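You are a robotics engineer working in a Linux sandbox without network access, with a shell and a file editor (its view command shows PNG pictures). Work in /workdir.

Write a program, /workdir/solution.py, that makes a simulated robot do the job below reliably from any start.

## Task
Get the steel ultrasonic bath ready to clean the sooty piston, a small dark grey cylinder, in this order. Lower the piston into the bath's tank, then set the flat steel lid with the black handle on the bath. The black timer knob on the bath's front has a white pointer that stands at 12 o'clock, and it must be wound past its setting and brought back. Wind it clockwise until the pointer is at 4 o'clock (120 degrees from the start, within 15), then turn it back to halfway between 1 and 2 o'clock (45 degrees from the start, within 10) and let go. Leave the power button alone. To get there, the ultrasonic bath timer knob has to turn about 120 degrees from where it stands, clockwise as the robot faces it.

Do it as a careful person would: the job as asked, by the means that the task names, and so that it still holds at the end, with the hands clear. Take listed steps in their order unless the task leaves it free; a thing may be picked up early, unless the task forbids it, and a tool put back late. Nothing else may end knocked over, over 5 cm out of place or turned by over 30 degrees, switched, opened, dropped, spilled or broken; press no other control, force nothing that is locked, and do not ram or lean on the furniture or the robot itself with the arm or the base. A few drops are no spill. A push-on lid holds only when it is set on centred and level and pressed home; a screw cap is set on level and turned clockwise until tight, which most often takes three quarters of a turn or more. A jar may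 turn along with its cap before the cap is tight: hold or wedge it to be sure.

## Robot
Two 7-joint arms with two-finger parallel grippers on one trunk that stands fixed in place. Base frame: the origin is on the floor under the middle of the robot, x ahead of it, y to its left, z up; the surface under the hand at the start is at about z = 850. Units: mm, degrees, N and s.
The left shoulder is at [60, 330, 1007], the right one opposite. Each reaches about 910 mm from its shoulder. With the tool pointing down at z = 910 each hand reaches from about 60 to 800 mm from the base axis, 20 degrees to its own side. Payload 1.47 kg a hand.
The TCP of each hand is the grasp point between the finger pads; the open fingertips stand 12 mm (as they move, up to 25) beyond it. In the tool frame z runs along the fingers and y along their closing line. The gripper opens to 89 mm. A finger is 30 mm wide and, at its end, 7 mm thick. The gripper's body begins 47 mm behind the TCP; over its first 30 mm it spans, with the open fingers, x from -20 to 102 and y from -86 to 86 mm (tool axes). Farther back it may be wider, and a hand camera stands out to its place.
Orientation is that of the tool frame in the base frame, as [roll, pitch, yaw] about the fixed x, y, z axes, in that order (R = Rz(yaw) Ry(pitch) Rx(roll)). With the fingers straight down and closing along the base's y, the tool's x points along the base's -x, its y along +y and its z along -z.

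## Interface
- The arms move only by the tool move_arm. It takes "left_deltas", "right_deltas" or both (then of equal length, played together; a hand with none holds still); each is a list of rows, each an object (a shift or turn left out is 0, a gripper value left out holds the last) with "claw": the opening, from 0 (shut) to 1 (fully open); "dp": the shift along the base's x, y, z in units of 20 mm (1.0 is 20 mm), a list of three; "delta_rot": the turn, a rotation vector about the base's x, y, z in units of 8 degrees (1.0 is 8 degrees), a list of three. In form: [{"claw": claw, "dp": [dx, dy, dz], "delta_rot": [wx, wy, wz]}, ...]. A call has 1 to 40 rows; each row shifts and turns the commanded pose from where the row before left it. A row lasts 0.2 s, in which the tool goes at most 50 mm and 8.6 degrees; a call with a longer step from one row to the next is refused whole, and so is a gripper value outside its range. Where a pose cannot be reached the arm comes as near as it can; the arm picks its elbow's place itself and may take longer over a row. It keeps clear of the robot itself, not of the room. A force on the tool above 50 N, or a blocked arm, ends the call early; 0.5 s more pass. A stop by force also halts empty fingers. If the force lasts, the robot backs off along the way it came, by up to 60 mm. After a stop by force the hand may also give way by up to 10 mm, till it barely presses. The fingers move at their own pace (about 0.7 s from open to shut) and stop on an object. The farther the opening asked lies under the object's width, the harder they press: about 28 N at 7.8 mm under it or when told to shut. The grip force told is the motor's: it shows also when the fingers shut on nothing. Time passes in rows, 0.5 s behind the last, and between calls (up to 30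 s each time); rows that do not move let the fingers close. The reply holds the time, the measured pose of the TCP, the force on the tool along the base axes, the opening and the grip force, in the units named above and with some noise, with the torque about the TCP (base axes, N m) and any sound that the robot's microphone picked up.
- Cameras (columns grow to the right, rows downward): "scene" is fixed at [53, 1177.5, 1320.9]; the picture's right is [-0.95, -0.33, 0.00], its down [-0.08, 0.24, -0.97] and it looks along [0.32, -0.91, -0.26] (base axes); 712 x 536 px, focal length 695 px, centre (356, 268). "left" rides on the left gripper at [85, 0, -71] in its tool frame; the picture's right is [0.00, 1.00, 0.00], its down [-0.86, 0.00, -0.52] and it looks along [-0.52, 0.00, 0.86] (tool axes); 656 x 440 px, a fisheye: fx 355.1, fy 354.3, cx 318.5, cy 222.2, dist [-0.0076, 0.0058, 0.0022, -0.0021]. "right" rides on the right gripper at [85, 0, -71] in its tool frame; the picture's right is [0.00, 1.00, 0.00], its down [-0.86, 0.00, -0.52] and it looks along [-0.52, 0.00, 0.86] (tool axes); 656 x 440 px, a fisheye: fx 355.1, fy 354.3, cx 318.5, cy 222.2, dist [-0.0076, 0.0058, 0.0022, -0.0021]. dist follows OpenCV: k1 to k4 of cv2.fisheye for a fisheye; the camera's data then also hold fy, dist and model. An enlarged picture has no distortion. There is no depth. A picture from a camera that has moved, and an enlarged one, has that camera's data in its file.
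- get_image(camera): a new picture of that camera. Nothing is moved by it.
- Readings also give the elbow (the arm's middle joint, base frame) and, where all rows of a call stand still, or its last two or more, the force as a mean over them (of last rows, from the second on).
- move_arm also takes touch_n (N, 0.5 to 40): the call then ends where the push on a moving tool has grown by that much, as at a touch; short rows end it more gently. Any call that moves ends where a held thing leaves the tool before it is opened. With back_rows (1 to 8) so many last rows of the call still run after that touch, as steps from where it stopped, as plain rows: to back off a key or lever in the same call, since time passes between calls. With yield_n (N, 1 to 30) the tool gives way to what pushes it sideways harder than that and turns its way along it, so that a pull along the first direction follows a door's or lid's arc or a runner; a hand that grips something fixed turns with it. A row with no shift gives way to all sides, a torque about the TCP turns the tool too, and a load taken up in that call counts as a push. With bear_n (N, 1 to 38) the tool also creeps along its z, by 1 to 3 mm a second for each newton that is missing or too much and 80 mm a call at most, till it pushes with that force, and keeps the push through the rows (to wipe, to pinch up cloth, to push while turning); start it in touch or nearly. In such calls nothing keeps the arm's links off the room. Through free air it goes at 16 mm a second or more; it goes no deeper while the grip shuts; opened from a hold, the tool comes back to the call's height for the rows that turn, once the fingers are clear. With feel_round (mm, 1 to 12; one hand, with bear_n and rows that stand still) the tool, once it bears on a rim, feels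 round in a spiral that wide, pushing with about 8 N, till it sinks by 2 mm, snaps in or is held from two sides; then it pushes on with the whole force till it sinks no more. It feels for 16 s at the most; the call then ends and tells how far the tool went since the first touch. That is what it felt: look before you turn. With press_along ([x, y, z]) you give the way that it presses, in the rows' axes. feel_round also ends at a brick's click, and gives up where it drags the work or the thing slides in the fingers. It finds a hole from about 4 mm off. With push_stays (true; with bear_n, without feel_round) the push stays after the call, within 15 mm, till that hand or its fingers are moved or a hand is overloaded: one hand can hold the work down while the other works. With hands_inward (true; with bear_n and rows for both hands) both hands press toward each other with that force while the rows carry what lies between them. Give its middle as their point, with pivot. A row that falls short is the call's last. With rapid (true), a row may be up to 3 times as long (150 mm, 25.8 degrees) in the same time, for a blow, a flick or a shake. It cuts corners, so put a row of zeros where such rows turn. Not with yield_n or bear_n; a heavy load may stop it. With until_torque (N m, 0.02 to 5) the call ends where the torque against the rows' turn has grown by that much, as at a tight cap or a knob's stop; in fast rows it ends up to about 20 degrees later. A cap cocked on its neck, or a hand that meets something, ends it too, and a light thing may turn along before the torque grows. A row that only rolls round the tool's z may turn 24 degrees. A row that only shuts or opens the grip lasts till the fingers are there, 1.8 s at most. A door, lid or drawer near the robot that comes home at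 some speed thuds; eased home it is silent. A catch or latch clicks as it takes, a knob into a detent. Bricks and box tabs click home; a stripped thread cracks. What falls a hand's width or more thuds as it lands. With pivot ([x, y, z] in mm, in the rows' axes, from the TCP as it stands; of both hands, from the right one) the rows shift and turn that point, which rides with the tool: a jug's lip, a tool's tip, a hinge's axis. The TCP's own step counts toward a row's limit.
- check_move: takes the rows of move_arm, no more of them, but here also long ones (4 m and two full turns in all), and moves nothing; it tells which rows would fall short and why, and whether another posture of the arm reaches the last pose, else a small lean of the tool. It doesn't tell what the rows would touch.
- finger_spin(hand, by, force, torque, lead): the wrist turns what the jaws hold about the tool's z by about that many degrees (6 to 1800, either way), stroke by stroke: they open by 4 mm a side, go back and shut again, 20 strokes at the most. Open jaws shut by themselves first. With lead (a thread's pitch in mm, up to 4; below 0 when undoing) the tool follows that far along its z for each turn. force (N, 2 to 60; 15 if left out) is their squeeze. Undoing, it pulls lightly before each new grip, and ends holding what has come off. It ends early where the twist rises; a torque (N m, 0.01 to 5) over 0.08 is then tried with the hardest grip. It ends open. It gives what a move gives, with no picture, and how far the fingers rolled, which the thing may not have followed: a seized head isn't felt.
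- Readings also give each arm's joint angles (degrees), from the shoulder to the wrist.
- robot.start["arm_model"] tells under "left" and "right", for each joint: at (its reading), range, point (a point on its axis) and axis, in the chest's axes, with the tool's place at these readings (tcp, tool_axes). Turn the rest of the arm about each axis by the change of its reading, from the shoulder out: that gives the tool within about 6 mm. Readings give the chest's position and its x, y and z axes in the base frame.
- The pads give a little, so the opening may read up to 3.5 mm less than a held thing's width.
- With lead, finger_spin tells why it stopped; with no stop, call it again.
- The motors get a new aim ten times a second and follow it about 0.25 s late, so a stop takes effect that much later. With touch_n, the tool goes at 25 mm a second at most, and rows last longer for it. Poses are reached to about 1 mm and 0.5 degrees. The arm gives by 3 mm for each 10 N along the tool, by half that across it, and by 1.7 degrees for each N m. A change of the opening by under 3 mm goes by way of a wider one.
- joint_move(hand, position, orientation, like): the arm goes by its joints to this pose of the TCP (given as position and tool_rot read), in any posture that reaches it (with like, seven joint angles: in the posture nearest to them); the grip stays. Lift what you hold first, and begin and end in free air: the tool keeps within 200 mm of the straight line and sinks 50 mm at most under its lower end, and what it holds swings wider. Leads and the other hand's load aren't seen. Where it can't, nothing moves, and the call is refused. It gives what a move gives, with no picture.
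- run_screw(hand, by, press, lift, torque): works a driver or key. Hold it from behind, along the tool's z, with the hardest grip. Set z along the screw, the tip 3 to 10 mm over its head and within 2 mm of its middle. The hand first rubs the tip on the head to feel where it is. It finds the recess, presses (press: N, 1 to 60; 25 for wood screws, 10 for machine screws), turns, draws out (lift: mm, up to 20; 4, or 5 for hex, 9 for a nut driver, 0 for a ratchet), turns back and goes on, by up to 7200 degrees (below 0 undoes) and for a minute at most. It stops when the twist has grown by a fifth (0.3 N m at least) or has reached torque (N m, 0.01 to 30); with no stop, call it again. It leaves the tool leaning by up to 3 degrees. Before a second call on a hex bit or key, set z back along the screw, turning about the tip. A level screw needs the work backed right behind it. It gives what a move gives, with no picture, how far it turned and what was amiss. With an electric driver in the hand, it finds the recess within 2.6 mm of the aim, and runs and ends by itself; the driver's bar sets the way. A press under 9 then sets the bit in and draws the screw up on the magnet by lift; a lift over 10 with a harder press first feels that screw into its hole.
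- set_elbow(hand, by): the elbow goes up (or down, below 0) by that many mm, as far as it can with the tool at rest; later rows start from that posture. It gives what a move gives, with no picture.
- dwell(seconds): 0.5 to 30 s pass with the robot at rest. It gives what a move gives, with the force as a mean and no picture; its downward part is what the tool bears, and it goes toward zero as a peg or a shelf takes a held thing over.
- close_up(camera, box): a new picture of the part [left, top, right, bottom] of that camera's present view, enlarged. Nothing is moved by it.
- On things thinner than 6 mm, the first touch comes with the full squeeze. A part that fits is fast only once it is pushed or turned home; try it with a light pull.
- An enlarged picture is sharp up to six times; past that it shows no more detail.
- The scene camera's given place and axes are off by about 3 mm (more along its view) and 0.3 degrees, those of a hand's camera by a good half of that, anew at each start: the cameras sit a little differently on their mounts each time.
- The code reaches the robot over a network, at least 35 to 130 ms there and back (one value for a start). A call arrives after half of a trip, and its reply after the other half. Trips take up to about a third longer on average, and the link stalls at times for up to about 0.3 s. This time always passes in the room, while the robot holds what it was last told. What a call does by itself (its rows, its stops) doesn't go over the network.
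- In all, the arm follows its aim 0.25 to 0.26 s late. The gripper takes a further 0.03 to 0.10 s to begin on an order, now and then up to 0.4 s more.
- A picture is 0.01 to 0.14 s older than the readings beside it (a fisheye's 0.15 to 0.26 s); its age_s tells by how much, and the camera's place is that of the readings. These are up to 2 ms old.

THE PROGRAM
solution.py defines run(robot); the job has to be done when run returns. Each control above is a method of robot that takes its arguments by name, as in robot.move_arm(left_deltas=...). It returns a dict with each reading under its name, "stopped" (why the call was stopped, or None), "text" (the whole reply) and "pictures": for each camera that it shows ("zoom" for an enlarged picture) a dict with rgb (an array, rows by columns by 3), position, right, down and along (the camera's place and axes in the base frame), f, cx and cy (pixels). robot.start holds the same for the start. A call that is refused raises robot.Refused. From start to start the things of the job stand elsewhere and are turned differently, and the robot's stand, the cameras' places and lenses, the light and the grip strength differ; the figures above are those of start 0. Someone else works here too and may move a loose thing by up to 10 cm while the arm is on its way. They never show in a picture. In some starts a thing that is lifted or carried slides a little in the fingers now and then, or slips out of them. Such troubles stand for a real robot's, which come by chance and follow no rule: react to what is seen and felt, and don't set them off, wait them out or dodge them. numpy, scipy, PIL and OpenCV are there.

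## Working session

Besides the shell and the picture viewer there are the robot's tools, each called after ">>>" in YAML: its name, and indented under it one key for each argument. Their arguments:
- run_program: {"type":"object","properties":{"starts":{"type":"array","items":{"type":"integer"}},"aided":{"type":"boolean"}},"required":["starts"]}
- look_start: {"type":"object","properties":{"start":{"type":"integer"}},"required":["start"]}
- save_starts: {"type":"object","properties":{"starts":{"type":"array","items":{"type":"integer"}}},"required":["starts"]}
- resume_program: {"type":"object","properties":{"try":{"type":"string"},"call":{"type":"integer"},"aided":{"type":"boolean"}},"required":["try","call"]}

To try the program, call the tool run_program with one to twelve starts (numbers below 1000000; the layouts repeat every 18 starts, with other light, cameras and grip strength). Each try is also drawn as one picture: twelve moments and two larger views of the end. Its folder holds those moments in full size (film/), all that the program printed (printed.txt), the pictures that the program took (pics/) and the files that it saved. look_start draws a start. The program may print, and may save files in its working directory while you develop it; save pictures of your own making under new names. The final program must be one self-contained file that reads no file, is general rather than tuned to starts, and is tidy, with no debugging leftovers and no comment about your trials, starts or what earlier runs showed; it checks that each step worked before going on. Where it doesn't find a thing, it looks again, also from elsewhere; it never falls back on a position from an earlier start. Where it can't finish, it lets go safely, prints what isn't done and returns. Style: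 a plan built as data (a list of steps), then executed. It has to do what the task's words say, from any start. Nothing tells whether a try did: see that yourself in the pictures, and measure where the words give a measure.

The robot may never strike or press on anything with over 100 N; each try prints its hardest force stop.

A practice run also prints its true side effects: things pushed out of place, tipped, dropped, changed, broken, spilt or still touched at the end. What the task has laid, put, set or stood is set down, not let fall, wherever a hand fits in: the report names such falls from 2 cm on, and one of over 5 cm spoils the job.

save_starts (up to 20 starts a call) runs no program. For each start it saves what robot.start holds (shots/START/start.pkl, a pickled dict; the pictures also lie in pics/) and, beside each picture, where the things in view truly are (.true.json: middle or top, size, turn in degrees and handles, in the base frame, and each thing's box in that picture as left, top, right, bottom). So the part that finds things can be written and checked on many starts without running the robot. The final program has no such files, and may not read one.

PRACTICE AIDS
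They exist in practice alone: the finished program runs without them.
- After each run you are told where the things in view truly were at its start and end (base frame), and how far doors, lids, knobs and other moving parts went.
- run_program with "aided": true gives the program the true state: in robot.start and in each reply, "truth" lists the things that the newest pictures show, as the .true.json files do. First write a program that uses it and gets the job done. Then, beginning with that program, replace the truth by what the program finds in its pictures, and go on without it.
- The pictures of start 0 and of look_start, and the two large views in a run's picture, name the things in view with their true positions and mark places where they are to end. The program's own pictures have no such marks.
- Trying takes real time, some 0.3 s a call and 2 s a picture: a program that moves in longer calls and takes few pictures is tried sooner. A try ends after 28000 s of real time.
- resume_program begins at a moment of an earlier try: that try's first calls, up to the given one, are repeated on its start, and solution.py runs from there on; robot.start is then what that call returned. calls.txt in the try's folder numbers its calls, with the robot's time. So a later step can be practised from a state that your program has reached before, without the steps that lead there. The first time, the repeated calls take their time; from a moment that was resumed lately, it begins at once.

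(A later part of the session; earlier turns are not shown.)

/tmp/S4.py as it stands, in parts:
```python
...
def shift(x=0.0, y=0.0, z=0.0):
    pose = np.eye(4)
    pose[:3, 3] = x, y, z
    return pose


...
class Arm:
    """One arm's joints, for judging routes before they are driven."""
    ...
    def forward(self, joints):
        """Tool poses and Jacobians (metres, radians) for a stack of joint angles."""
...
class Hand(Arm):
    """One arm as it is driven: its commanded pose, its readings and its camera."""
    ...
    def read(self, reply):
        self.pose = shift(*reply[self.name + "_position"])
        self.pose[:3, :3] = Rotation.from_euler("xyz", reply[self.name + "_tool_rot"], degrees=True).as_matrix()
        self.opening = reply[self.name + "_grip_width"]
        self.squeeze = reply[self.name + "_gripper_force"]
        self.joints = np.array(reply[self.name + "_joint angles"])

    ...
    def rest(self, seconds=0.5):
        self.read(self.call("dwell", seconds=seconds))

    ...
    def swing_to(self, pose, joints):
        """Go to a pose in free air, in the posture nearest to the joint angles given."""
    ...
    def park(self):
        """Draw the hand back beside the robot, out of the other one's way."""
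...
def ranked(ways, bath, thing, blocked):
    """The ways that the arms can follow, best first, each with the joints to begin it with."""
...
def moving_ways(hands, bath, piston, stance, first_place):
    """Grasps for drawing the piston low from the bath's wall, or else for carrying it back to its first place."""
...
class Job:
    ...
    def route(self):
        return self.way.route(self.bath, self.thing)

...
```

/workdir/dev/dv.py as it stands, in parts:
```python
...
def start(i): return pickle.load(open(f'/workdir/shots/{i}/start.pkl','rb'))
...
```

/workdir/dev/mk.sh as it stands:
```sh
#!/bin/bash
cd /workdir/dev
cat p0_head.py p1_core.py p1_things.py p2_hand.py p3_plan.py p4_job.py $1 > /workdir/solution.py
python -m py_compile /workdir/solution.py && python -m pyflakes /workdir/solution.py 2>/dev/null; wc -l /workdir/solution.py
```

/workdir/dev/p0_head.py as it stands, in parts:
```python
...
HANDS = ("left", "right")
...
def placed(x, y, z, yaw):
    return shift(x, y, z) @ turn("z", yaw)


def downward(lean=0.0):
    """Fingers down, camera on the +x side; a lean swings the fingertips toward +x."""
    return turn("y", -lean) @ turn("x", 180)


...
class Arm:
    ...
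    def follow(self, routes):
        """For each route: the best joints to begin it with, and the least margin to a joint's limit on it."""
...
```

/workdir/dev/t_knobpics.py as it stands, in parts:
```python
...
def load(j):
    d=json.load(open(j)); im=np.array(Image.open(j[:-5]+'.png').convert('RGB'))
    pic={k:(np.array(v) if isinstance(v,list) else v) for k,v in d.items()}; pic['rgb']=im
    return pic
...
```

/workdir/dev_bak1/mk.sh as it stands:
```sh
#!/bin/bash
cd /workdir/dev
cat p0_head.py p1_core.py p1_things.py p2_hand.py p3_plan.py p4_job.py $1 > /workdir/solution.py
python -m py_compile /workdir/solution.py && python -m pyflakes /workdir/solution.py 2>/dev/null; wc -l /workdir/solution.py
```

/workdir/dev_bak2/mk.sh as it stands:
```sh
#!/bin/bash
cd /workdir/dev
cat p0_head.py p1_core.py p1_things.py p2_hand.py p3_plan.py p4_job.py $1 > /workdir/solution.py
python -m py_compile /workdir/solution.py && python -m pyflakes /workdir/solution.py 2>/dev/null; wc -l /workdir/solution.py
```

>>> run_program:
  starts: [0,2,11,15]
  aided: true

```text
start 0: the program ran to its end; ended at 1233 s after 574 calls; force stops 0; side effects: piston is still touched; sooty piston was let fall 4 cm into its place; picture: runs/036_start0/film.png
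truly, at the start (base frame, mm): sooty piston middle [229.0, 7.0, 873.0], turned 47.0 degrees; bath lid middle [325.0, 492.0, 866.0], turned -105.0 degrees; ultrasonic bath middle [650.0, 160.0, 940.0], turned -90.0 degrees; ultrasonic bath timer knob middle [553.0, 126.0, 882.0], turned to 0.0 degrees (shut 0.0, open 270.0); degreaser bottle trigger middle [640.0, 9.0, 1030.0], turned to -0.0 degrees (shut 0.0, open 20.0); new spark plug middle [510.0, -30.0, 894.0], turned -90.0 degrees; brass jet block middle [350.0, -180.0, 858.0], turned -90.0 degrees; spark plug stand middle [510.0, -30.0, 861.0], turned -90.0 degrees; new air filter middle [500.0, -200.0, 877.0], turned -86.0 degrees; ultrasonic bath power button middle [559.0, 65.0, 876.0], slid to -0.0 (shut 0.0, open 2.0); degreaser bottle middle [650.0, -20.0, 962.0], turned -70.0 degrees
truly, at the end (base frame, mm): sooty piston middle [58.0, -83.0, 760.0], turned 4.0 degrees; bath lid middle [325.0, 492.0, 866.0], turned -105.0 degrees; ultrasonic bath middle [650.0, 160.0, 940.0], turned -90.0 degrees; ultrasonic bath timer knob middle [553.0, 126.0, 882.0], turned to 0.0 degrees (shut 0.0, open 270.0); spare sprocket middle [350.0, -650.0, 852.0], turned -90.0 degrees; sponge middle [350.0, -500.0, 866.0]; brass jet block middle [350.0, -180.0, 858.0], turned -90.0 degrees
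truly, parts that move: ultrasonic bath timer knob turns from 0 (shut) to 270 (open) degrees: 0 at the start, 0 to 0 on the way, 0 at the end; degreaser bottle trigger turns from 0 (shut) to 20 (open) degrees: -0 at the start, -0 to -0 on the way, -0 at the end; ultrasonic bath power button slides from 0 (shut) to 2 (open) mm: -0 at the start, -0 to -0 on the way, -0 at the end; vice jaw slides from 0 (shut) to 80 (open) mm: 0 at the start, 0 to 0 on the way, 0 at the end; vice screw bar turns from 0 (shut) to 200 (open) degrees: 0 at the start, 0 to 0 on the way, 0 at the end; bottom left small-parts cabinet drawer slides from 0 (shut) to 125 (open) mm: 0 at the start, 0 to 0 on the way, 0 at the end; third left small-parts cabinet drawer slides from 0 (shut) to 125 (open) mm: 0 at the start, 0 to 0 on the way, 0 at the end; bench grinder wheels turns from 0 (shut) to 180 (open) degrees: 0 at the start, 0 to 0 on the way, 0 at the end
dev: let go at 59 -84 824 60
Could not lower the piston into the tank: dev.
Could not pick up the piston: the piston is not as it was seen.
Could not pick up the piston: the piston is not as it was seen.
Could not reach for the piston: neither hand has a way to it.
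Could not reach for the piston: neither hand has a way to it.
Could not pick up the piston: the piston is not as it was seen.
Could not reach for the piston: neither hand has a way to it.
Could not reach for the piston: the piston is not as it was seen.
Could not pick up the piston: the piston is not as it was seen.
Could not reach for the piston: the piston is not as it was seen.
Could not pick up the piston: the piston is not as it was seen.
Could not reach for the piston: neither hand has a way to it.
Could not pick up the piston: the piston is not as it was seen.
Could not pick up the piston: the piston is not as it was seen.
Not done: find the piston; reach for the piston; pick up the piston; lower the piston into the tank; look into the tank; see the piston in the tank.
t 1233.0 None

start 2: the program ran to its end; ended at 258 s after 121 calls; force stops 0; side effects: none; picture: runs/036_start2/film.png
truly, at the start (base frame, mm): sooty piston middle [260.0, -27.0, 873.0], turned 154.0 degrees; bath top [650.0, 160.0, 910.0], turned -90.0 degrees; bath lid middle [315.0, 439.0, 866.0], turned 51.0 degrees; ultrasonic bath middle [650.0, 160.0, 940.0], turned -90.0 degrees; ultrasonic bath timer knob middle [553.0, 126.0, 882.0], turned to 0.0 degrees (shut 0.0, open 270.0); degreaser bottle trigger middle [640.0, 9.0, 1030.0], turned to -0.0 degrees (shut 0.0, open 20.0); brass jet block middle [350.0, -180.0, 858.0], turned -90.0 degrees; new spark plug middle [510.0, -30.0, 894.0], turned -90.0 degrees; new air filter middle [500.0, -200.0, 877.0], turned -86.0 degrees; spark plug stand middle [510.0, -30.0, 861.0], turned -90.0 degrees
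truly, at the end (base frame, mm): sooty piston middle [676.0, 158.0, 930.0], turned -180.0 degrees; bath top [650.0, 160.0, 910.0], turned -90.0 degrees; bath lid middle [315.0, 439.0, 866.0], turned 51.0 degrees; ultrasonic bath middle [650.0, 160.0, 940.0], turned -90.0 degrees; ultrasonic bath timer knob middle [553.0, 126.0, 882.0], turned to 0.0 degrees (shut 0.0, open 270.0); degreaser bottle trigger middle [640.0, 9.0, 1030.0], turned to -0.0 degrees (shut 0.0, open 20.0); new spark plug middle [510.0, -30.0, 894.0], turned -90.0 degrees; degreaser bottle middle [650.0, -20.0, 962.0], turned -70.0 degrees; spark plug stand middle [510.0, -30.0, 861.0], turned -90.0 degrees; spare sprocket middle [350.0, -650.0, 852.0], turned -90.0 degrees; sponge middle [350.0, -500.0, 866.0]; wheel spindle middle [644.0, 410.0, 859.0], turned -88.0 degrees; bottom third small-parts cabinet drawer middle [895.0, 151.0, 1299.0], slid to 0.0 (shut 0.0, open 125.0); bottom second small-parts cabinet drawer middle [895.0, 248.0, 1299.0], slid to 0.0 (shut 0.0, open 125.0); bottom right small-parts cabinet drawer middle [895.0, 54.0, 1299.0], slid to 0.0 (shut 0.0, open 125.0); new air filter middle [500.0, -200.0, 877.0], turned -86.0 degrees
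truly, parts that move: ultrasonic bath timer knob turns from 0 (shut) to 270 (open) degrees: 0 at the start, 0 to 0 on the way, 0 at the end; degreaser bottle trigger turns from 0 (shut) to 20 (open) degrees: -0 at the start, -0 to -0 on the way, -0 at the end; ultrasonic bath power button slides from 0 (shut) to 2 (open) mm: -0 at the start, -0 to -0 on the way, -0 at the end; vice jaw slides from 0 (shut) to 80 (open) mm: 0 at the start, 0 to 0 on the way, 0 at the end; vice screw bar turns from 0 (shut) to 200 (open) degrees: 0 at the start, 0 to 0 on the way, 0 at the end; bottom third small-parts cabinet drawer slides from 0 (shut) to 125 (open) mm: 0 at the start, 0 to 0 on the way, 0 at the end; bottom second small-parts cabinet drawer slides from 0 (shut) to 125 (open) mm: 0 at the start, 0 to 0 on the way, 0 at the end; bottom right small-parts cabinet drawer slides from 0 (shut) to 125 (open) mm: 0 at the start, 0 to 0 on the way, 0 at the end
Could not pick up the piston: it slipped out of the left hand.
dev: let go at 90 -145 803 60
Could not lower the piston into the tank: dev.
Could not pick up the piston: the piston is not as it was seen.
Done: the piston is in the tank, the lid is on and the timer is set.
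t 258.0 None

start 11: the program ran to its end; ended at 1188 s after 566 calls; force stops 1, the hardest at 50 N; side effects: piston is still touched; sooty piston was let fall 5 cm into its place; picture: runs/036_start11/film.png
truly, at the start (base frame, mm): sooty piston middle [260.0, -69.0, 873.0], turned -81.0 degrees; bath lid middle [375.0, 405.0, 866.0], turned 108.0 degrees; ultrasonic bath middle [650.0, 160.0, 940.0], turned -90.0 degrees; ultrasonic bath timer knob middle [553.0, 126.0, 882.0], turned to 0.0 degrees (shut 0.0, open 270.0); degreaser bottle trigger middle [640.0, 9.0, 1030.0], turned to -0.0 degrees (shut 0.0, open 20.0); new spark plug middle [510.0, -30.0, 894.0], turned -90.0 degrees; degreaser bottle middle [650.0, -20.0, 962.0], turned -70.0 degrees; spark plug stand middle [510.0, -30.0, 861.0], turned -90.0 degrees; new air filter middle [500.0, -200.0, 877.0], turned -86.0 degrees; measuring jug middle [650.0, -220.0, 922.0], turned -70.0 degrees; brass jet block middle [350.0, -180.0, 858.0], turned -90.0 degrees
truly, at the end (base frame, mm): sooty piston middle [106.0, -103.0, 760.0], turned -176.0 degrees; bath lid middle [375.0, 405.0, 866.0], turned 108.0 degrees; ultrasonic bath middle [650.0, 160.0, 940.0], turned -90.0 degrees; ultrasonic bath timer knob middle [553.0, 126.0, 882.0], turned to 0.0 degrees (shut 0.0, open 270.0); spare sprocket middle [350.0, -650.0, 852.0], turned -90.0 degrees; sponge middle [350.0, -500.0, 866.0]; brass jet block middle [350.0, -180.0, 858.0], turned -90.0 degrees
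truly, parts that move: ultrasonic bath timer knob turns from 0 (shut) to 270 (open) degrees: 0 at the start, 0 to 0 on the way, 0 at the end; degreaser bottle trigger turns from 0 (shut) to 20 (open) degrees: -0 at the start, -0 to -0 on the way, -0 at the end; ultrasonic bath power button slides from 0 (shut) to 2 (open) mm: -0 at the start, -0 to -0 on the way, -0 at the end; vice jaw slides from 0 (shut) to 80 (open) mm: 0 at the start, 0 to 0 on the way, 0 at the end; vice screw bar turns from 0 (shut) to 200 (open) degrees: 0 at the start, 0 to 0 on the way, 0 at the end; bottom left small-parts cabinet drawer slides from 0 (shut) to 125 (open) mm: 0 at the start, 0 to 0 on the way, 0 at the end; third left small-parts cabinet drawer slides from 0 (shut) to 125 (open) mm: 0 at the start, 0 to 0 on the way, 0 at the end; bench grinder wheels turns from 0 (shut) to 180 (open) degrees: 0 at the start, 0 to 0 on the way, 0 at the end
dev: let go at 103 -112 825 50
Could not lower the piston into the tank: dev.
Could not reach for the piston: neither hand has a way to it.
Could not pick up the piston: the piston is not as it was seen.
Could not pick up the piston: the piston is not as it was seen.
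While getting clear: the left hand fell short by 152 mm and 0 degrees.
Could not pick up the piston: the piston is not as it was seen.
Could not reach for the piston: neither hand has a way to it.
Could not pick up the piston: the piston is not as it was seen.
Could not pick up the piston: the piston is not as it was seen.
Could not reach for the piston: neither hand has a way to it.
Could not pick up the piston: the piston is not as it was seen.
While getting clear: the left hand fell short by 154 mm and 0 degrees.
Could not reach for the piston: neither hand has a way to it.
Could not reach for the piston: the piston is not as it was seen.
Could not reach for the piston: the piston is not as it was seen.
Could not pick up the piston: the piston is not as it was seen.
Not done: find the piston; reach for the piston; pick up the piston; lower the piston into the tank; look into the tank; see the piston in the tank.
t 1187.9 None

start 15: the program ran to its end; ended at 114 s after 49 calls; force stops 0; side effects: none; picture: runs/036_start15/film.png
truly, at the start (base frame, mm): sooty piston middle [420.0, -231.0, 873.0], turned -21.0 degrees; bath lid middle [288.0, 234.0, 866.0], turned 79.0 degrees; ultrasonic bath middle [650.0, 60.0, 940.0], turned -90.0 degrees; ultrasonic bath timer knob middle [553.0, 26.0, 882.0], turned to 0.0 degrees (shut 0.0, open 270.0); degreaser bottle trigger middle [640.0, -91.0, 1030.0], turned to -0.0 degrees (shut 0.0, open 20.0); new spark plug middle [510.0, -130.0, 894.0], turned -90.0 degrees; spark plug stand middle [510.0, -130.0, 861.0], turned -90.0 degrees; brass jet block middle [350.0, -280.0, 858.0], turned -90.0 degrees; degreaser bottle middle [650.0, -120.0, 962.0], turned -70.0 degrees; new air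 filter middle [500.0, -300.0, 877.0], turned -86.0 degrees
truly, at the end (base frame, mm): sooty piston middle [676.0, 58.0, 933.0], turned -80.0 degrees; bath top [650.0, 60.0, 910.0], turned -90.0 degrees; bath lid middle [288.0, 234.0, 866.0], turned 79.0 degrees; ultrasonic bath middle [650.0, 60.0, 940.0], turned -90.0 degrees; ultrasonic bath timer knob middle [553.0, 26.0, 882.0], turned to 0.0 degrees (shut 0.0, open 270.0); degreaser bottle trigger middle [640.0, -91.0, 1030.0], turned to -0.0 degrees (shut 0.0, open 20.0); vice jaw middle [240.0, 630.0, 920.0], slid to 0.0 (shut 0.0, open 80.0); vice screw bar middle [165.0, 630.0, 896.0], turned to 0.0 degrees (shut 0.0, open 200.0); new spark plug middle [510.0, -130.0, 894.0], turned -90.0 degrees; degreaser bottle middle [650.0, -120.0, 962.0], turned -70.0 degrees; spark plug stand middle [510.0, -130.0, 861.0], turned -90.0 degrees; spindle nut middle [648.0, 216.0, 859.0], turned 170.0 degrees; wheel spindle middle [644.0, 310.0, 859.0], turned -88.0 degrees; bottom third small-parts cabinet drawer middle [895.0, 51.0, 1299.0], slid to 0.0 (shut 0.0, open 125.0); bottom second small-parts cabinet drawer middle [895.0, 148.0, 1299.0], slid to 0.0 (shut 0.0, open 125.0); bottom right small-parts cabinet drawer middle [895.0, -46.0, 1299.0], slid to 0.0 (shut 0.0, open 125.0)
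truly, parts that move: ultrasonic bath timer knob turns from 0 (shut) to 270 (open) degrees: 0 at the start, 0 to 0 on the way, 0 at the end; degreaser bottle trigger turns from 0 (shut) to 20 (open) degrees: -0 at the start, -0 to -0 on the way, -0 at the end; vice jaw slides from 0 (shut) to 80 (open) mm: 0 at the start, 0 to 0 on the way, 0 at the end; vice screw bar turns from 0 (shut) to 200 (open) degrees: 0 at the start, 0 to 0 on the way, 0 at the end; ultrasonic bath power button slides from 0 (shut) to 2 (open) mm: -0 at the start, -0 to -0 on the way, -0 at the end; kitchen scale tare button slides from 0 (shut) to 2 (open) mm: -0 at the start, -0 to -0 on the way, -0 at the end; bottom third small-parts cabinet drawer slides from 0 (shut) to 125 (open) mm: 0 at the start, 0 to 0 on the way, 0 at the end; bottom second small-parts cabinet drawer slides from 0 (shut) to 125 (open) mm: 0 at the start, 0 to 0 on the way, 0 at the end
dev: let go at 71 55 790 0
Could not lower the piston into the tank: dev.
Done: the piston is in the tank, the lid is on and the timer is set.
t 113.8 None
```

```bash
cd /workdir; cut -c1-260 runs/036_start0/log.txt | grep -v 'dwell\|  view' | sed -n 38,110p
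```

```text
    seek None
    64.3 r joint 0  [  46.2  -50.  1220.3] F [-0.4 -0.8  0.9] w 89.0 g 0.0 q [ 89 -44   2 116   2  91  -1]  
    seek (array([545.4, 191.3, 873.5]), 'upended', np.float64(1.01))
    seek (array([ 61.4, -83. , 763.5]), 'standing', np.float64(1.19))
    ok cpu 7.9 bath [648.9 157. ] -0.7 thing [ 61.4 -83.  763.5] 
# reach for the piston
    76.3 r joint 0  [ 359.9 -270.3 1150.3] F [-0.4  0.2  0.2] w 89.0 g 0.1 q [ 11 -31   0 115   0  96   0]  
    79.6 r move_ 13  [ 169.2 -631.1 1150.3] F [-0.5  0.2  0.8] w 89.0 g 0.1 q [-20 -35 -31 112 -18  99  21]  
    82.7 l joint 0  [  61.3  -83.7 1140. ] F [0.8 0.5 0. ] w 88.9 g 0.0 q [ 87 -22   2 114   1  75  -1]  
    check every row is in reach
    way left ('piston', 40.0, 0) clear 13.6 cost 0.13
    ok cpu 2.6 bath [648.9 157. ] -0.7 thing [ 61.4 -83.  763.5] 
# pick up the piston
    84.0 l move_ 1  [  61.4  -83.7 1140.1] F [ 0.1 -0.8  0.5] w 65.9 g 0.1 q [ 87 -22   2 114   1  75  -1]  
    92.7 l move_ 40 5.0 [ 61.3 -83.4 939.6] F [ 0.9 -1.   0.1] w 65.9 g 0.0 q [ 85 -18   5 144   2  40  -2]  
    95.1 l move_ 9 5.0 [ 60.8 -82.9 894.7] F [-0.7 -0.3  0.1] w 65.9 g 0.0 q [ 84 -13   6 148   2  32  -2]  
    fit standing [ 70.7 -87.3 763.5] yaw 0.0 tilt 0.0 m 0.37 s 1.00
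!! the piston is not as it was seen
    99.8 l move_ 13  [  60.6  -52.7 1139.2] F [ 0.5 -0.3  0.6] w 65.9 g 0.1 q [ 86 -28   3 119   2  76  -1]  
   101.0 l move_ 1  [  60.6  -52.7 1139.1] F [-0.2  0.1  0.4] w 88.8 g 0.0 q [ 86 -28   3 119   2  76  -1]  
# find the piston
    seek None
    seek (array([ 58.5, -84.6, 760. ]), 'lying', np.float64(1.09))
   108.9 l joint 0  [ 359.4  270.6 1150. ] F [-0.4  0.5  0.3] w 88.8 g 0.1 q [ 11 -30   0 115   0  96   0]  
   112.1 l move_ 13  [ 169.5  628.7 1149.8] F [-0.7  0.7  0. ] w 88.8 g 0.0 q [-20 -36 -31 113 -18  99  21]  
   114.3 r joint 0  [ 257.7 -126.7 1220. ] F [ 0.7 -0.1  0. ] w 89.0 g 0.0 q [ 45 -45   1 117   0  89   0]  
    seek None
   119.7 r joint 0  [  47.4  -50.5 1220. ] F [-1.1 -0.5 -0.9] w 89.0 g 0.1 q [ 90 -44   1 116   1  91  -2]  
    seek (array([545.2, 191. , 873.5]), 'upended', np.float64(1.08))
    seek (array([ 60.8, -83.5, 763.5]), 'standing', np.float64(1.09))
   129.5 r joint 0  [ 338.5 -299.3 1219.9] F [-0.9  0.5  0.5] w 89.0 g 0.1 q [  6 -38   0 110   0  98   0]  
    seek (array([499.4, -23.7, 870. ]), 'lying', np.float64(1.15))
   134.7 r joint 0  [ 465.2  -90.9 1219.8] F [-0.7  1.   0.5] w 89.0 g 0.1 q [ 31 -23   0 111   0  59   0]  
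    seek None
   139.6 r joint 0  [ 360.1 -270.3 1150.4] F [-0.6  0.  -0.6] w 89.0 g 0.0 q [ 12 -31   0 115   0  95   0]  
   142.8 r move_ 13  [ 168.1 -630.2 1151.4] F [-0.9 -0.9 -0.5] w 89.0 g 0.0 q [-21 -35 -31 112 -18  99  20]  
   145.1 l joint 0  [ 338.7  299.6 1220.5] F [-0.5  0.8 -0.5] w 88.8 g 0.0 q [  6 -38   0 110   0  98   0]  
    seek (array([146.4,   7.4, 873.5]), 'upended', np.float64(1.08))
   150.8 l joint 0  [ 359.4  270.6 1151.1] F [-0.6 -0.3  0.1] w 88.8 g 0.1 q [ 11 -31   0 115   0  96   0]  
   154.8 l move_ 13  [ 171.8  629.9 1148.5] F [-0.7  0.3  0.7] w 88.8 g 0.1 q [-20 -36 -31 113 -18  98  21]  
   156.3 r joint 0  [ 519.7 -431.3 1219.9] F [ 0.1  1.8 -0.2] w 89.0 g 0.0 q [-12 -14   0  97   0  76   0]  
    seek (array([ 584.7, -952.8,  870. ]), 'lying', np.float64(1.04))
   162.3 r joint 0  [ 220.4 -598.1 1220.3] F [ 0.9 -0.4  0.2] w 89.0 g 0.1 q [-60 -40   0 115   0  87   0]  
    seek None
   168.6 r joint 0  [ 360.1 -270.  1150.3] F [0. 0. 0.] w 89.0 g 0.0 q [ 11 -30   0 115   0  96   0]  
   171.8 r move_ 13  [ 169.8 -629.3 1150.3] F [ 0.  -0.1  0. ] w 89.0 g 0.0 q [-20 -36 -31 112 -18  99  21]  
   173.3 l joint 0  [ 519.9  431.1 1220.2] F [ 0.8 -0.4  0.7] w 88.8 g 0.1 q [-12 -14  -1  97   0  76   0]  
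    seek None
   178.4 l joint 0  [ 218.9  597.9 1220.3] F [0.8 0.3 0.7] w 88.8 g 0.1 q [-60 -40   0 115   0  87  -1]  
    seek None
    ok cpu 29.8 bath [648.9 157. ] -0.7 thing [499.4 -23.7 870. ] lying
# reach for the piston
   186.8 l joint 0  [ 499.9  -23.4 1140.1] F [ 0.2  0.1 -0.6] w 88.8 g 0.0 q [ 41  11   2  78 -10  82  46]  
    check every row is in reach
    way left ('piston', 47.0, 0) clear 9.9 cost 0.68
    ok cpu 1.6 bath [648.9 157. ] -0.7 thing [499.4 -23.7 870. ] lying
# pick up the piston
   188.8 l move_ 1  [ 499.7  -23.7 1140. ] F [ 0.1 -0.6 -0.3] w 72.8 g 0.0 q [ 41  11   2  78 -10  82  46]  
   195.2 l move_ 29 5.0 [500.1 -23.5 997.6] F [ 0.5 -0.4  0.5] w 72.8 g 0.1 q [ 40  10   2 102 -11  59  50]  
    fit lying [500.7 -15.2 870. ] yaw 0.7 tilt 0.0 m 0.59 s 1.00
!! the piston is not as it was seen
   199.4 l move_ 11  [ 422.8   14.7 1138.8] F [-0.3  0.5 -0.2] w 72.8 g 0.1 q [41 -6  5 98 -9 79 49]  
   200.4 l move_ 1  [ 422.    14.5 1138.7] F [-0.8 -0.6 -0.1] w 88.4 g 0.1 q [41 -6  5 98 -9 79 49]  
# find the piston
    seek None
   205.0 l joint 0  [ 360.9  269.5 1149.9] F [ 0.4 -0.3  0.4] w 88.4 g 0.0 q [ 11 -30   0 115   0  96  44]  
   208.2 l move_ 13  [ 170.6  628.6 1150.2] F [-0.3 -0.6  0.4] w 88.4 g 0.1 q [-22 -35 -30 112 -17  99  64]  
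   210.6 r joint 0  [ 258.  -127.5 1219.8] F [-0.7 -0.8 -0.7] w 89.0 g 0.1 q [ 45 -45   0 117   0  89  -1]  
    seek (array([ 162.2, -213.1,  873.5]), 'upended', np.float64(1.08))
   215.9 r joint 0  [  46.8  -50.4 1220.1] F [-0.4 -0.5 -0.1] w 89.0 g 0.2 q [ 89 -45   2 116   2  91  -2]  
    seek (array([544.8, 207. , 873.5]), 'upended', np.float64(1.08))
    seek (array([ 61.3, -82.9, 763.5]), 'standing', np.float64(1.06))
   225.8 r joint 0  [ 338.3 -299.7 1220.4] F [ 0.1  0.1 -0.2] w 89.0 g 0.0 q [  6 -38   0 110   0  98   0]  
```

```bash
cd /workdir; grep -n -B12 -A6 'fell short by 152\|50 N\|above 50\|force on the tool was' runs/036_start11/log.txt | cut -c1-260 | head -90; grep -n 'stopped' runs/036_start11/log.txt | cut -c1-300
```

```text
702-  1052.0 l joint 0  [ 167.7  316.8 1140.1] F [ 0.4 -0.5  0.4] w 66.0 g 0.0 q [ 24 -62   6 131 -11 118 111]  
703-    check left hand would fall short: row 2, 3, 4 (row 2: the arm would meet the robot's body; short by 35.0 mm and 0.0 degrees; another posture of the arm reac
704-  1052.9 l joint 0  [ 168.6  316.7 1140.1] F [-0.1  0.3 -0.2] w 66.0 g 0.0 q [ 28 -60   7 131 -14 119 114]  
705-    check left hand would fall short: row 2, 3, 4 (row 2: the arm would meet the robot's body; short by 34.0 mm and 0.0 degrees; another posture of the arm reac
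706-  1053.7 l joint 0  [ 168.7  316.7 1140. ] F [ 0.7  1.5 -0.3] w 66.0 g 0.1 q [ 28 -60   7 131 -14 119 114]  
707-    check left hand would fall short: row 2, 3, 4 (row 2: the arm would meet the robot's body; short by 35.0 mm and 0.0 degrees; another posture of the arm reac
708-  1054.6 l joint 0  [ 168.4  316.8 1140. ] F [-0.5 -0.1 -0.4] w 66.0 g 0.0 q [ 31 -59   8 131 -15 120 117]  
709-    check left hand would fall short: row 2, 3, 4 (row 2: the arm would meet the robot's body; short by 32.0 mm and 0.0 degrees; another posture of the arm reac
710-  1059.8 l joint 0  [ 168.2  315.6 1140. ] F [ 0.7 -0.2  0. ] w 66.0 g 0.2 q [ -22  -62   -7  133   17  119 -109]  
711-    check left hand would fall short: row 2, 3, 4 (row 2: the arm would meet the robot's body; short by 33.0 mm and 0.0 degrees; another posture of the arm reac
712-  1064.1 l joint 0  [ 360.6  270.1 1150.2] F [ 0.8 -0.1  0.4] w 66.0 g 0.0 q [ 11 -30   0 115   0  96   0]  
713-  1067.2 l move_ 13  [ 168.9  628.9 1149.6] F [0.1 0.4 0.2] w 66.0 g 0.0 q [-20 -36 -31 112 -18  99  21]  
714:  1068.7 r joint 0  [ 201.4 -591.4 1198.4] F [-0.9  0.2  0.5] w 88.6 g 0.0 q [-24 -36 -19 108 -16 102  14] stopped (right hand): the force on the tool passed its limit at 50 N (the readings are from after the stop); the commanded pose is now the measured o
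715-  1070.4 r joint 0  [ 359.8 -269.7 1150.5] F [ 0.3 -0.1 -0.5] w 88.6 g 0.1 q [ 11 -30   0 115   0  96  -4]  
716-  1073.5 r move_ 13  [ 169.4 -630.5 1149.7] F [ 0.   0.1 -0.9] w 88.6 g 0.0 q [-20 -35 -31 112 -18  99  16]  
717-  1077.7 l joint 0  [ 178.2  316.2 1139.6] F [-0.3  0.1  0.8] w 66.0 g 0.1 q [  43  -43  -24  121    0  131 -152]  
718-    check every row is in reach
719-    way left ('moving', 40.0, 0) clear 87.6 cost 0.17
720-  1078.5 l move_ 1  [ 178.3  316.2 1139.6] F [-0.1  0.7 -0.5] w 66.0 g 0.0 q [  43  -43  -24  121    0  131 -151]  
714:  1068.7 r joint 0  [ 201.4 -591.4 1198.4] F [-0.9  0.2  0.5] w 88.6 g 0.0 q [-24 -36 -19 108 -16 102  14] stopped (right hand): the force on the tool passed its limit at 50 N (the readings are from after the stop); the commanded pose is now the measured one 
```

```bash
cd /workdir; sed -n 680,730p runs/036_start11/log.txt | cut -c1-420; ls runs/036_start11 | head; ls runs/036_start11/film; grep -n '106[4-9]\.\|107[0-3]\.' runs/036_start11/calls.txt | cut -c1-400
```

```text
  1018.0 l joint 0  [ 360.3  271.2 1149.2] F [0.  0.5 0.2] w 66.0 g 0.1 q [ 11 -30   0 115   0  96   0]  
  1021.9 l move_ 13  [ 170.9  628.7 1152. ] F [0.  0.9 0.1] w 66.0 g 0.1 q [-20 -36 -31 112 -18  99  21]  
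  1023.3 r joint 0  [ 519.5 -431.2 1219. ] F [0.3 0.9 0.1] w 88.6 g 0.0 q [-12 -14   0  97   0  76   0]  
  1024.4 r dwell 0  [ 519.1 -431.8 1220.1] F [0.6 0.6 0. ] w 88.6 g 0.0 q [-12 -14   0  97   0  76   0]  
  view 109
    seek None
  1028.0 r joint 0  [ 219.1 -598.4 1220.5] F [ 0.1  0.1 -0.7] w 88.6 g 0.0 q [-60 -40   0 115   1  86   0]  
  1029.1 r dwell 0  [ 219.  -598.4 1220.5] F [-0.8  0.3 -0.9] w 88.6 g 0.0 q [-60 -40   0 115   0  86   0]  
  view 110
    seek None
  1033.4 r joint 0  [ 359.6 -269.6 1150. ] F [ 0.2 -0.1  0.1] w 88.6 g 0.1 q [ 11 -30   0 115   0  96   0]  
  1036.5 r move_ 13  [ 170.2 -631.  1150.3] F [-0.4  0.1 -0.5] w 88.6 g 0.1 q [-20 -36 -31 112 -18  98  20]  
  1038.8 l joint 0  [ 518.   433.  1220.3] F [ 0.6 -0.4 -0.2] w 66.0 g 0.0 q [-12 -14   0  97   0  76   0]  
  1039.8 l dwell 0  [ 518.   432.9 1220.1] F [-0.7 -1.   0.4] w 66.0 g 0.0 q [-12 -14   0  97   0  76   0]  
  view 111
    seek (array([ 496.2, -227.1,  870. ]), 'lying', np.float64(0.95))
  1043.6 l joint 0  [ 217.8  600.4 1219.7] F [-0.1  0.5  0.2] w 66.0 g 0.0 q [-60 -40   0 115   0  86  -1]  
  1044.7 l dwell 0  [ 218.2  599.6 1220.6] F [-0.5  0.8 -0.9] w 66.0 g 0.1 q [-60 -40   0 115   0  87  -1]  
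  view 112
    seek None
    ok cpu 23.3 bath [648.2 158.3] -0.2 thing [168.  316.3 870. ] lying
# reach for the piston
  1052.0 l joint 0  [ 167.7  316.8 1140.1] F [ 0.4 -0.5  0.4] w 66.0 g 0.0 q [ 24 -62   6 131 -11 118 111]  
    check left hand would fall short: row 2, 3, 4 (row 2: the arm would meet the robot's body; short by 35.0 mm and 0.0 degrees; another posture of the arm reac
  1052.9 l joint 0  [ 168.6  316.7 1140.1] F [-0.1  0.3 -0.2] w 66.0 g 0.0 q [ 28 -60   7 131 -14 119 114]  
    check left hand would fall short: row 2, 3, 4 (row 2: the arm would meet the robot's body; short by 34.0 mm and 0.0 degrees; another posture of the arm reac
  1053.7 l joint 0  [ 168.7  316.7 1140. ] F [ 0.7  1.5 -0.3] w 66.0 g 0.1 q [ 28 -60   7 131 -14 119 114]  
    check left hand would fall short: row 2, 3, 4 (row 2: the arm would meet the robot's body; short by 35.0 mm and 0.0 degrees; another posture of the arm reac
  1054.6 l joint 0  [ 168.4  316.8 1140. ] F [-0.5 -0.1 -0.4] w 66.0 g 0.0 q [ 31 -59   8 131 -15 120 117]  
    check left hand would fall short: row 2, 3, 4 (row 2: the arm would meet the robot's body; short by 32.0 mm and 0.0 degrees; another posture of the arm reac
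  1059.8 l joint 0  [ 168.2  315.6 1140. ] F [ 0.7 -0.2  0. ] w 66.0 g 0.2 q [ -22  -62   -7  133   17  119 -109]  
    check left hand would fall short: row 2, 3, 4 (row 2: the arm would meet the robot's body; short by 33.0 mm and 0.0 degrees; another posture of the arm reac
  1064.1 l joint 0  [ 360.6  270.1 1150.2] F [ 0.8 -0.1  0.4] w 66.0 g 0.0 q [ 11 -30   0 115   0  96   0]  
  1067.2 l move_ 13  [ 168.9  628.9 1149.6] F [0.1 0.4 0.2] w 66.0 g 0.0 q [-20 -36 -31 112 -18  99  21]  
  1068.7 r joint 0  [ 201.4 -591.4 1198.4] F [-0.9  0.2  0.5] w 88.6 g 0.0 q [-24 -36 -19 108 -16 102  14] stopped (right hand): the force on the tool passed its limit at 50 N (the readings are from after the stop); the commanded pose is now the measured one 
  1070.4 r joint 0  [ 359.8 -269.7 1150.5] F [ 0.3 -0.1 -0.5] w 88.6 g 0.1 q [ 11 -30   0 115   0  96  -4]  
  1073.5 r move_ 13  [ 169.4 -630.5 1149.7] F [ 0.   0.1 -0.9] w 88.6 g 0.0 q [-20 -35 -31 112 -18  99  16]  
  1077.7 l joint 0  [ 178.2  316.2 1139.6] F [-0.3  0.1  0.8] w 66.0 g 0.1 q [  43  -43  -24  121    0  131 -152]  
    check every row is in reach
    way left ('moving', 40.0, 0) clear 87.6 cost 0.17
  1078.5 l move_ 1  [ 178.3  316.2 1139.6] F [-0.1  0.7 -0.5] w 66.0 g 0.0 q [  43  -43  -24  121    0  131 -151]  
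  1085.0 l move_ 30 5.0 [177.6 316.2 995.8] F [0.  0.3 0.3] w 66.0 g 0.0 q [  40  -48  -29  147   -7  110 -155]  
  view 113
    fit lying [175.1 322.6 870. ] yaw -74.5 tilt 0.0 m 0.38 s 1.00
!! the piston is not as it was seen
  1086.2 l dwell 0  [177.8 316.  996.2] F [ 0.7  0.  -0.3] w 66.0 g 0.1 q [  41  -48  -28  147   -7  110 -155]  
  1088.8 l move_ 10  [ 258.3  314.4 1140.8] F [-0.5 -0.3  0. ] w 66.0 g 0.0 q [  47  -28  -32  110   -3  127 -159]  
  1089.8 l move_ 1  [ 258.3  314.4 1140.8] F [ 0.1 -0.4  0.5] w 88.7 g 0.0 q [  47  -28  -32  110   -3  127 -159]  
# find the piston
    seek None
    seek (array([107.5, -51.9, 763.5]), 'upended', np.float64(1.09))
calls.txt
film
film.png
log.txt
pics
printed.txt
solution.py
v00.pkl
v01.pkl
v02.pkl
00_0s.png
01_46s.png
02_87s.png
03_136s.png
04_202s.png
05_289s.png
06_365s.png
07_512s.png
08_702s.png
09_876s.png
10_1028s.png
11_1188s.png
500:500 1064.1 s joint_move
501:501 1067.2 s move_arm
502:502 1068.7 s joint_move
503:503 1070.4 s joint_move
504:504 1073.5 s move_arm
```

```bash
cd /workdir; python - <<'EOF'
import pickle, numpy as np, sys
src=''.join(open(f'dev/{p}.py').read() for p in 'p0_head p1_core p1_things p2_hand p3_plan p4_job'.split())
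open('/tmp/S4.py','w').write(src); sys.path.insert(0,'/tmp'); import S4 as S
from collections import Counter
np.set_printoptions(precision=0,suppress=True,linewidth=200)
st=pickle.load(open('shots/11/start.pkl','rb'))
d=pickle.load(open('runs/036_start11/v113.pkl','rb'))
hands=[]
for n in S.HANDS:
    a=S.Arm(st,n); a.name=n; hands.append(a)
first=S.shift(260,-69,873.5)
ways=S.moving_ways(hands,d['bath'],d['thing'],S.LYING,first)
for w,j in S.ranked(ways,d['bath'],d['thing'],Counter())[:8]:
    r=w.route(d['bath'],d['thing']); print(w.hand.name,w.kind,round(w.cost,2),j,r.ready[:3,3])
w,j=[(w,j) for w,j in S.ranked(ways,d['bath'],d['thing'],Counter()) if w.hand.name=='right'][0]
q0=np.array([-20,-36,-31,112,-18,98,20.])
for t in np.linspace(0,1,11):
    q=q0+(j-q0)*t; T=hands[1].forward(q[None])[0][0]; print(round(t,1),q,T[:3,3],np.round(T[:3,2]*100))
EOF
sed -n 1,3p runs/036_start11/calls.txt
```

```text
right ('moving', 47.0, 1) 0.07 [-71. -37. 124.  53.  37.  88. -23.] [ 168.  312. 1140.]
left ('moving', 40.0, 0) 0.17 [  41.  -42.  -23.  121.    0.  131. -153.] [ 178.  316. 1140.]
right ('moving', 47.0, 1) 0.12 [ 31.  29.  68.  76. -30.  67.   7.] [ 168.  309. 1140.]
left ('moving', 40.0, 0) 0.23 [  40.  -34.  -26.  119.    2.  135. -156.] [ 180.  316. 1140.]
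left ('moving', 40.0, 0) 0.12 [  42.  -50.  -19.  123.   -2.  127. -150.] [ 175.  316. 1140.]
left ('moving', 40.0, 0) 0.07 [  42.  -57.  -15.  126.   -5.  123. -148.] [ 172.  316. 1140.]
right ('moving', 47.0, 1) 0.17 [ 19.  19.  70.  93. -20.  46.   3.] [ 168.  307. 1140.]
left ('moving', 47.0, 1) 0.23 [ 12. -58.  29. 133. -19. 119. 107.] [ 168.  305. 1140.]
0.0 [-20. -36. -31. 112. -18.  98.  20.] [ 173. -633. 1155.] [   1.   -2. -100.]
0.1 [-25. -36. -16. 106. -13.  97.  16.] [ 238. -584. 1230.] [ 12. -17. -98.]
0.2 [-30. -36.  -0. 100.  -7.  96.  11.] [ 301. -508. 1289.] [ 23. -28. -93.]
0.3 [-35. -36.  15.  94.  -2.  95.   7.] [ 357. -408. 1327.] [ 33. -33. -88.]
0.4 [-41. -36.  31.  89.   4.  94.   3.] [ 399. -292. 1339.] [ 42. -32. -85.]
0.5 [-46. -36.  46.  83.   9.  93.  -2.] [ 422. -168. 1326.] [ 49. -27. -83.]
0.6 [-51. -37.  62.  77.  15.  92.  -6.] [ 421.  -44. 1293.] [ 50. -18. -85.]
0.7 [-56. -37.  77.  71.  20.  91. -10.] [ 393.   72. 1247.] [ 47.  -6. -88.]
0.8 [-61. -37.  93.  65.  26.  90. -14.] [ 339.  173. 1198.] [ 37.   6. -93.]
0.9 [-66. -37. 108.  59.  31.  89. -19.] [ 262.  254. 1159.] [ 21.  17. -96.]
1.0 [-71. -37. 124.  53.  37.  88. -23.] [ 168.  312. 1140.] [  0.  26. -97.]
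1 13.9 s joint_move
2 17.0 s move_arm
3 20.5 s joint_move
```

View /workdir/runs/036_start11/film/10_1028s.png

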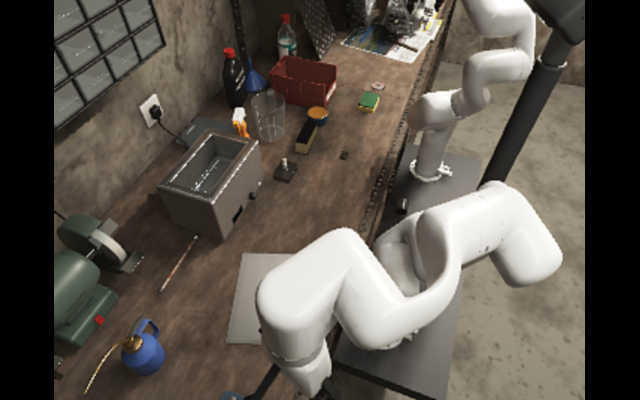

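```bash
cd /workdir/dev; cat > dev_stop.py <<'EOF'


def run(robot):
    import pickle
    hands = [Hand(robot, n) for n in HANDS]
    l, r = hands
    l.park(); r.park()
    q = np.array([-71., -37, 124, 53, 37, 88, -23])
    pose = r.forward(q[None])[0][0]
    for k in range(2):
        angles = Rotation.from_matrix(pose[:3, :3]).as_euler("xyz", degrees=True)
        try:
            rep = robot.joint_move(hand='right', position=pose[:3, 3].tolist(), orientation=angles.tolist(), like=q.tolist())
            print(rep['text'][:900]); r.read(rep); r.aim = r.pose; r.parked = False
        except robot.Refused as e: print('refused', e)
        robot.get_image(camera='scene'); robot.get_image(camera='right')
        r.park()
EOF
./mk.sh dev_stop.py
```

```text
1373 /workdir/solution.py
```

>>> run_program:
  starts: [11]
  aided: true

```text
start 11: the program crashed; ended at 16 s after 8 calls; force stops 2, the hardest at 50 N; side effects: none; picture: runs/037_start11/film.png
truly, at the start (base frame, mm): sooty piston middle [260.0, -69.0, 873.0], turned -81.0 degrees; bath lid middle [375.0, 405.0, 866.0], turned 108.0 degrees; ultrasonic bath middle [650.0, 160.0, 940.0], turned -90.0 degrees; ultrasonic bath timer knob middle [553.0, 126.0, 882.0], turned to 0.0 degrees (shut 0.0, open 270.0); degreaser bottle trigger middle [640.0, 9.0, 1030.0], turned to -0.0 degrees (shut 0.0, open 20.0); new spark plug middle [510.0, -30.0, 894.0], turned -90.0 degrees; degreaser bottle middle [650.0, -20.0, 962.0], turned -70.0 degrees; spark plug stand middle [510.0, -30.0, 861.0], turned -90.0 degrees; new air filter middle [500.0, -200.0, 877.0], turned -86.0 degrees; measuring jug middle [650.0, -220.0, 922.0], turned -70.0 degrees; brass jet block middle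 [350.0, -180.0, 858.0], turned -90.0 degrees
truly, at the end (base frame, mm): sooty piston middle [260.0, -69.0, 873.0], turned -81.0 degrees; bath lid middle [375.0, 405.0, 866.0], turned 108.0 degrees; ultrasonic bath middle [650.0, 160.0, 940.0], turned -90.0 degrees; ultrasonic bath timer knob middle [553.0, 126.0, 882.0], turned to 0.0 degrees (shut 0.0, open 270.0); vice jaw middle [240.0, 730.0, 920.0], slid to 0.0 (shut 0.0, open 80.0); vice screw bar middle [165.0, 730.0, 896.0], turned to 0.0 degrees (shut 0.0, open 200.0); sponge middle [350.0, -500.0, 866.0]; spare sprocket middle [350.0, -650.0, 852.0], turned -90.0 degrees
truly, parts that move: ultrasonic bath timer knob turns from 0 (shut) to 270 (open) degrees: 0 at the start, 0 to 0 on the way, 0 at the end; degreaser bottle trigger turns from 0 (shut) to 20 (open) degrees: -0 at the start, -0 to -0 on the way, -0 at the end; vice jaw slides from 0 (shut) to 80 (open) mm: 0 at the start, 0 to 0 on the way, 0 at the end; vice screw bar turns from 0 (shut) to 200 (open) degrees: 0 at the start, 0 to 0 on the way, 0 at the end
time: 15.0
left_position: [169.4, 629.9, 1150.1]
left_tool_rot: [-179.9, -0.2, 69.7]
left_contact_force: [0.0, -0.2, -0.8]
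left_moment: [-0.04, -0.04, 0.03]
left_grip_width: 88.8
left_gripper_force: 0.1
left_joint angles: [-20.5, -35.8, -30.9, 112.4, -17.9, 98.7, 20.4]
left_elbow: [-77.0, 310.3, 1272.3]
right_position: [199.4, -592.2, 1197.5]
right_tool_rot: [175.5, -2.2, -61.1]
right_contact_force: [0.6, -0.6, -0.6]
right_moment: [0.05, 0.01, 0.03]
right_grip_width: 88.7
right_gripper_force: 0.0
right_joint angles: [-24.0, -33.6, -19.5, 106.5, -16.2, 104.5, 16.5]
right_elbow: [-56.0, -297.5, 1278.0]
the right wrist leant on something, up to 39 N
chest position: [-0.0, -0.0, 1007.0]
chest axes: [[1.0, 0.0001, 0.0001], [-0.0001, 1.0, 0.0], [-0.0001, 0.0, 1.0]]
stops so far: 1, the hardest at 50 N
stopped (right hand): the force on the tool passed its limit at 50 N (the readings are from a
Traceback (most recent call last):
  File "solution.py", line 1373, in run
    r.park()
    ~~~~~~^^
  File "solution.py", line 780, in park
    self.swing_to(route[0], joints[0])
    ~~~~~~~~~~~~~^^^^^^^^^^^^^^^^^^^^^
  File "solution.py", line 752, in swing_to
    raise Blocked(f"the {self.name} arm was stopped: {reply['stopped']}")
<run_path>.Blocked: the right arm was stopped: stopped (right hand): the force on the tool passed its limit at 50 N (the readings are from after the stop); the commanded pose is now the measured one
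```

```bash
cd /workdir; cat runs/037_start11/printed.txt | cut -c1-400 | head -40; ls runs/037_start11/pics runs/037_start11/film; cat runs/037_start11/calls.txt
```

```text
time: 15.0
left_position: [169.4, 629.9, 1150.1]
left_tool_rot: [-179.9, -0.2, 69.7]
left_contact_force: [0.0, -0.2, -0.8]
left_moment: [-0.04, -0.04, 0.03]
left_grip_width: 88.8
left_gripper_force: 0.1
left_joint angles: [-20.5, -35.8, -30.9, 112.4, -17.9, 98.7, 20.4]
left_elbow: [-77.0, 310.3, 1272.3]
right_position: [199.4, -592.2, 1197.5]
right_tool_rot: [175.5, -2.2, -61.1]
right_contact_force: [0.6, -0.6, -0.6]
right_moment: [0.05, 0.01, 0.03]
right_grip_width: 88.7
right_gripper_force: 0.0
right_joint angles: [-24.0, -33.6, -19.5, 106.5, -16.2, 104.5, 16.5]
right_elbow: [-56.0, -297.5, 1278.0]
the right wrist leant on something, up to 39 N
chest position: [-0.0, -0.0, 1007.0]
chest axes: [[1.0, 0.0001, 0.0001], [-0.0001, 1.0, 0.0], [-0.0001, 0.0, 1.0]]
stops so far: 1, the hardest at 50 N
stopped (right hand): the force on the tool passed its limit at 50 N (the readings are from a
Traceback (most recent call last):
  File "solution.py", line 1373, in run
    r.park()
    ~~~~~~^^
  File "solution.py", line 780, in park
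    self.swing_to(route[0], joints[0])
    ~~~~~~~~~~~~~^^^^^^^^^^^^^^^^^^^^^
  File "solution.py", line 752, in swing_to
    raise Blocked(f"the {self.name} arm was stopped: {reply['stopped']}")
<run_path>.Blocked: the right arm was stopped: stopped (right hand): the force on the tool passed its limit at 50 N (the readings are from after the stop); the commanded pose is now the measured one
runs/037_start11/film:
00_0s.png
01_0s.png
02_7s.png
03_7s.png
04_7s.png
05_14s.png
06_14s.png
07_15s.png
08_15s.png
09_15s.png
10_16s.png
11_16s.png

runs/037_start11/pics:
000_left.json
000_left.png
000_right.json
000_right.png
000_scene.json
000_scene.png
008_scene.json
008_scene.png
009_right.json
009_right.png
1 3.6 s joint_move
2 6.8 s move_arm
3 10.5 s joint_move
4 13.6 s move_arm
5 15.0 s joint_move
6 15.1 s get_image
7 15.2 s get_image
8 16.3 s joint_move
```

View /workdir/runs/037_start11/film.png

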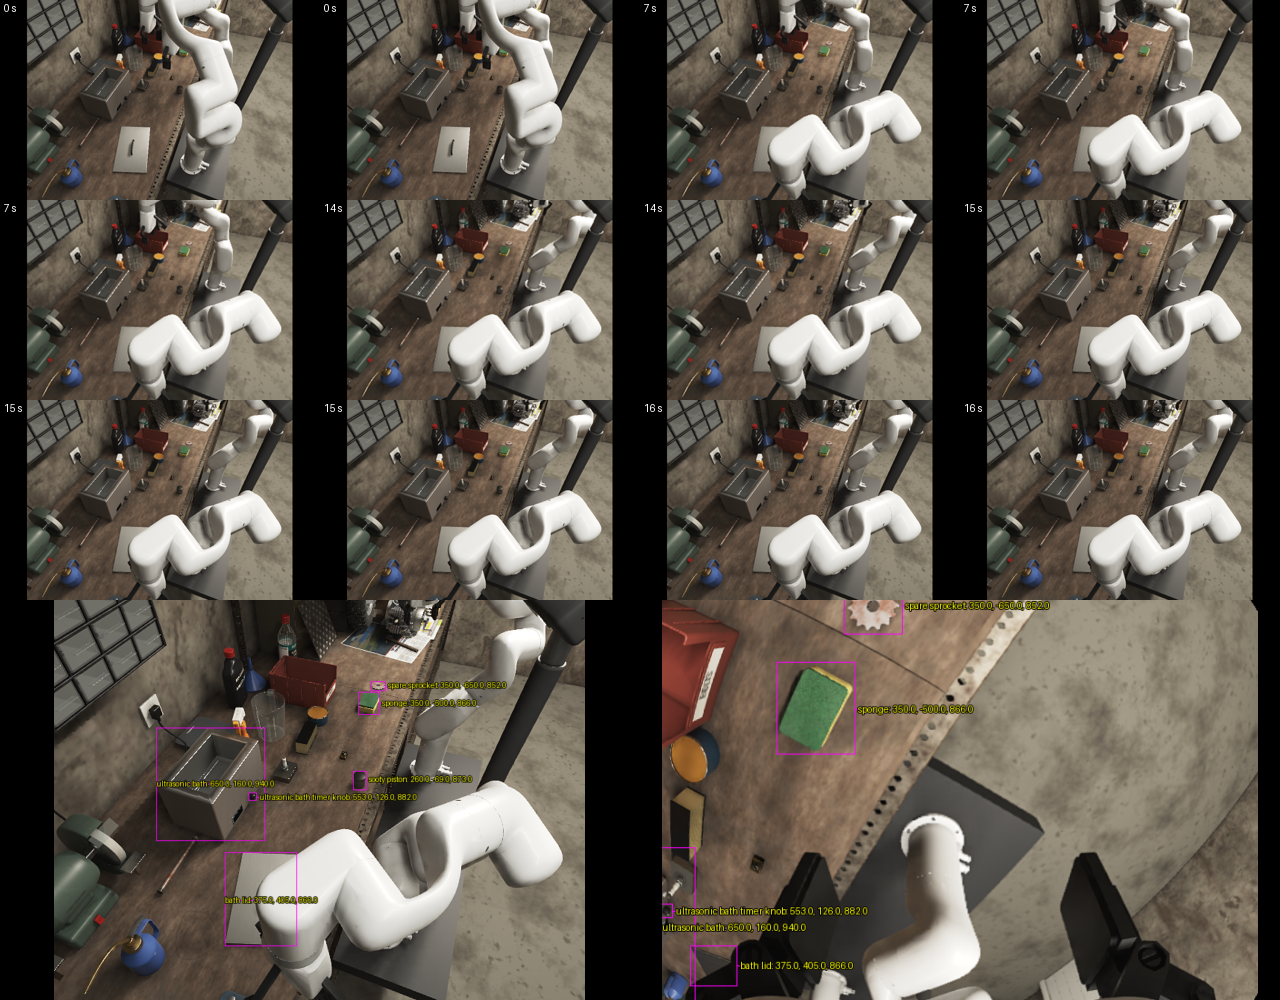

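```bash
cd /workdir/dev; cat > dev_up.py <<'EOF'


def run(robot):
    hands = [Hand(robot, n) for n in HANDS]
    l, r = hands
    r.park()
    for spot, yaw, lean in (((400, 150, 1150), -90, 125), ((400, 150, 1150), -40, 125), ((400, 330, 1150), 20, 125), ((350, 450, 1150), 70, 125)):
        pose = placed(*spot, yaw) @ downward(lean)
        try:
            l.swing_to(pose, l.follow([[pose]])[0][0]); l.rest()
            robot.get_image(camera='left')
        except Trouble as e: print(e)
EOF
./mk.sh dev_up.py; cd ..; grep -l "leant" runs/*/printed.txt runs/*/log.txt | head
```

```text
1368 /workdir/solution.py
runs/037_start11/printed.txt
```

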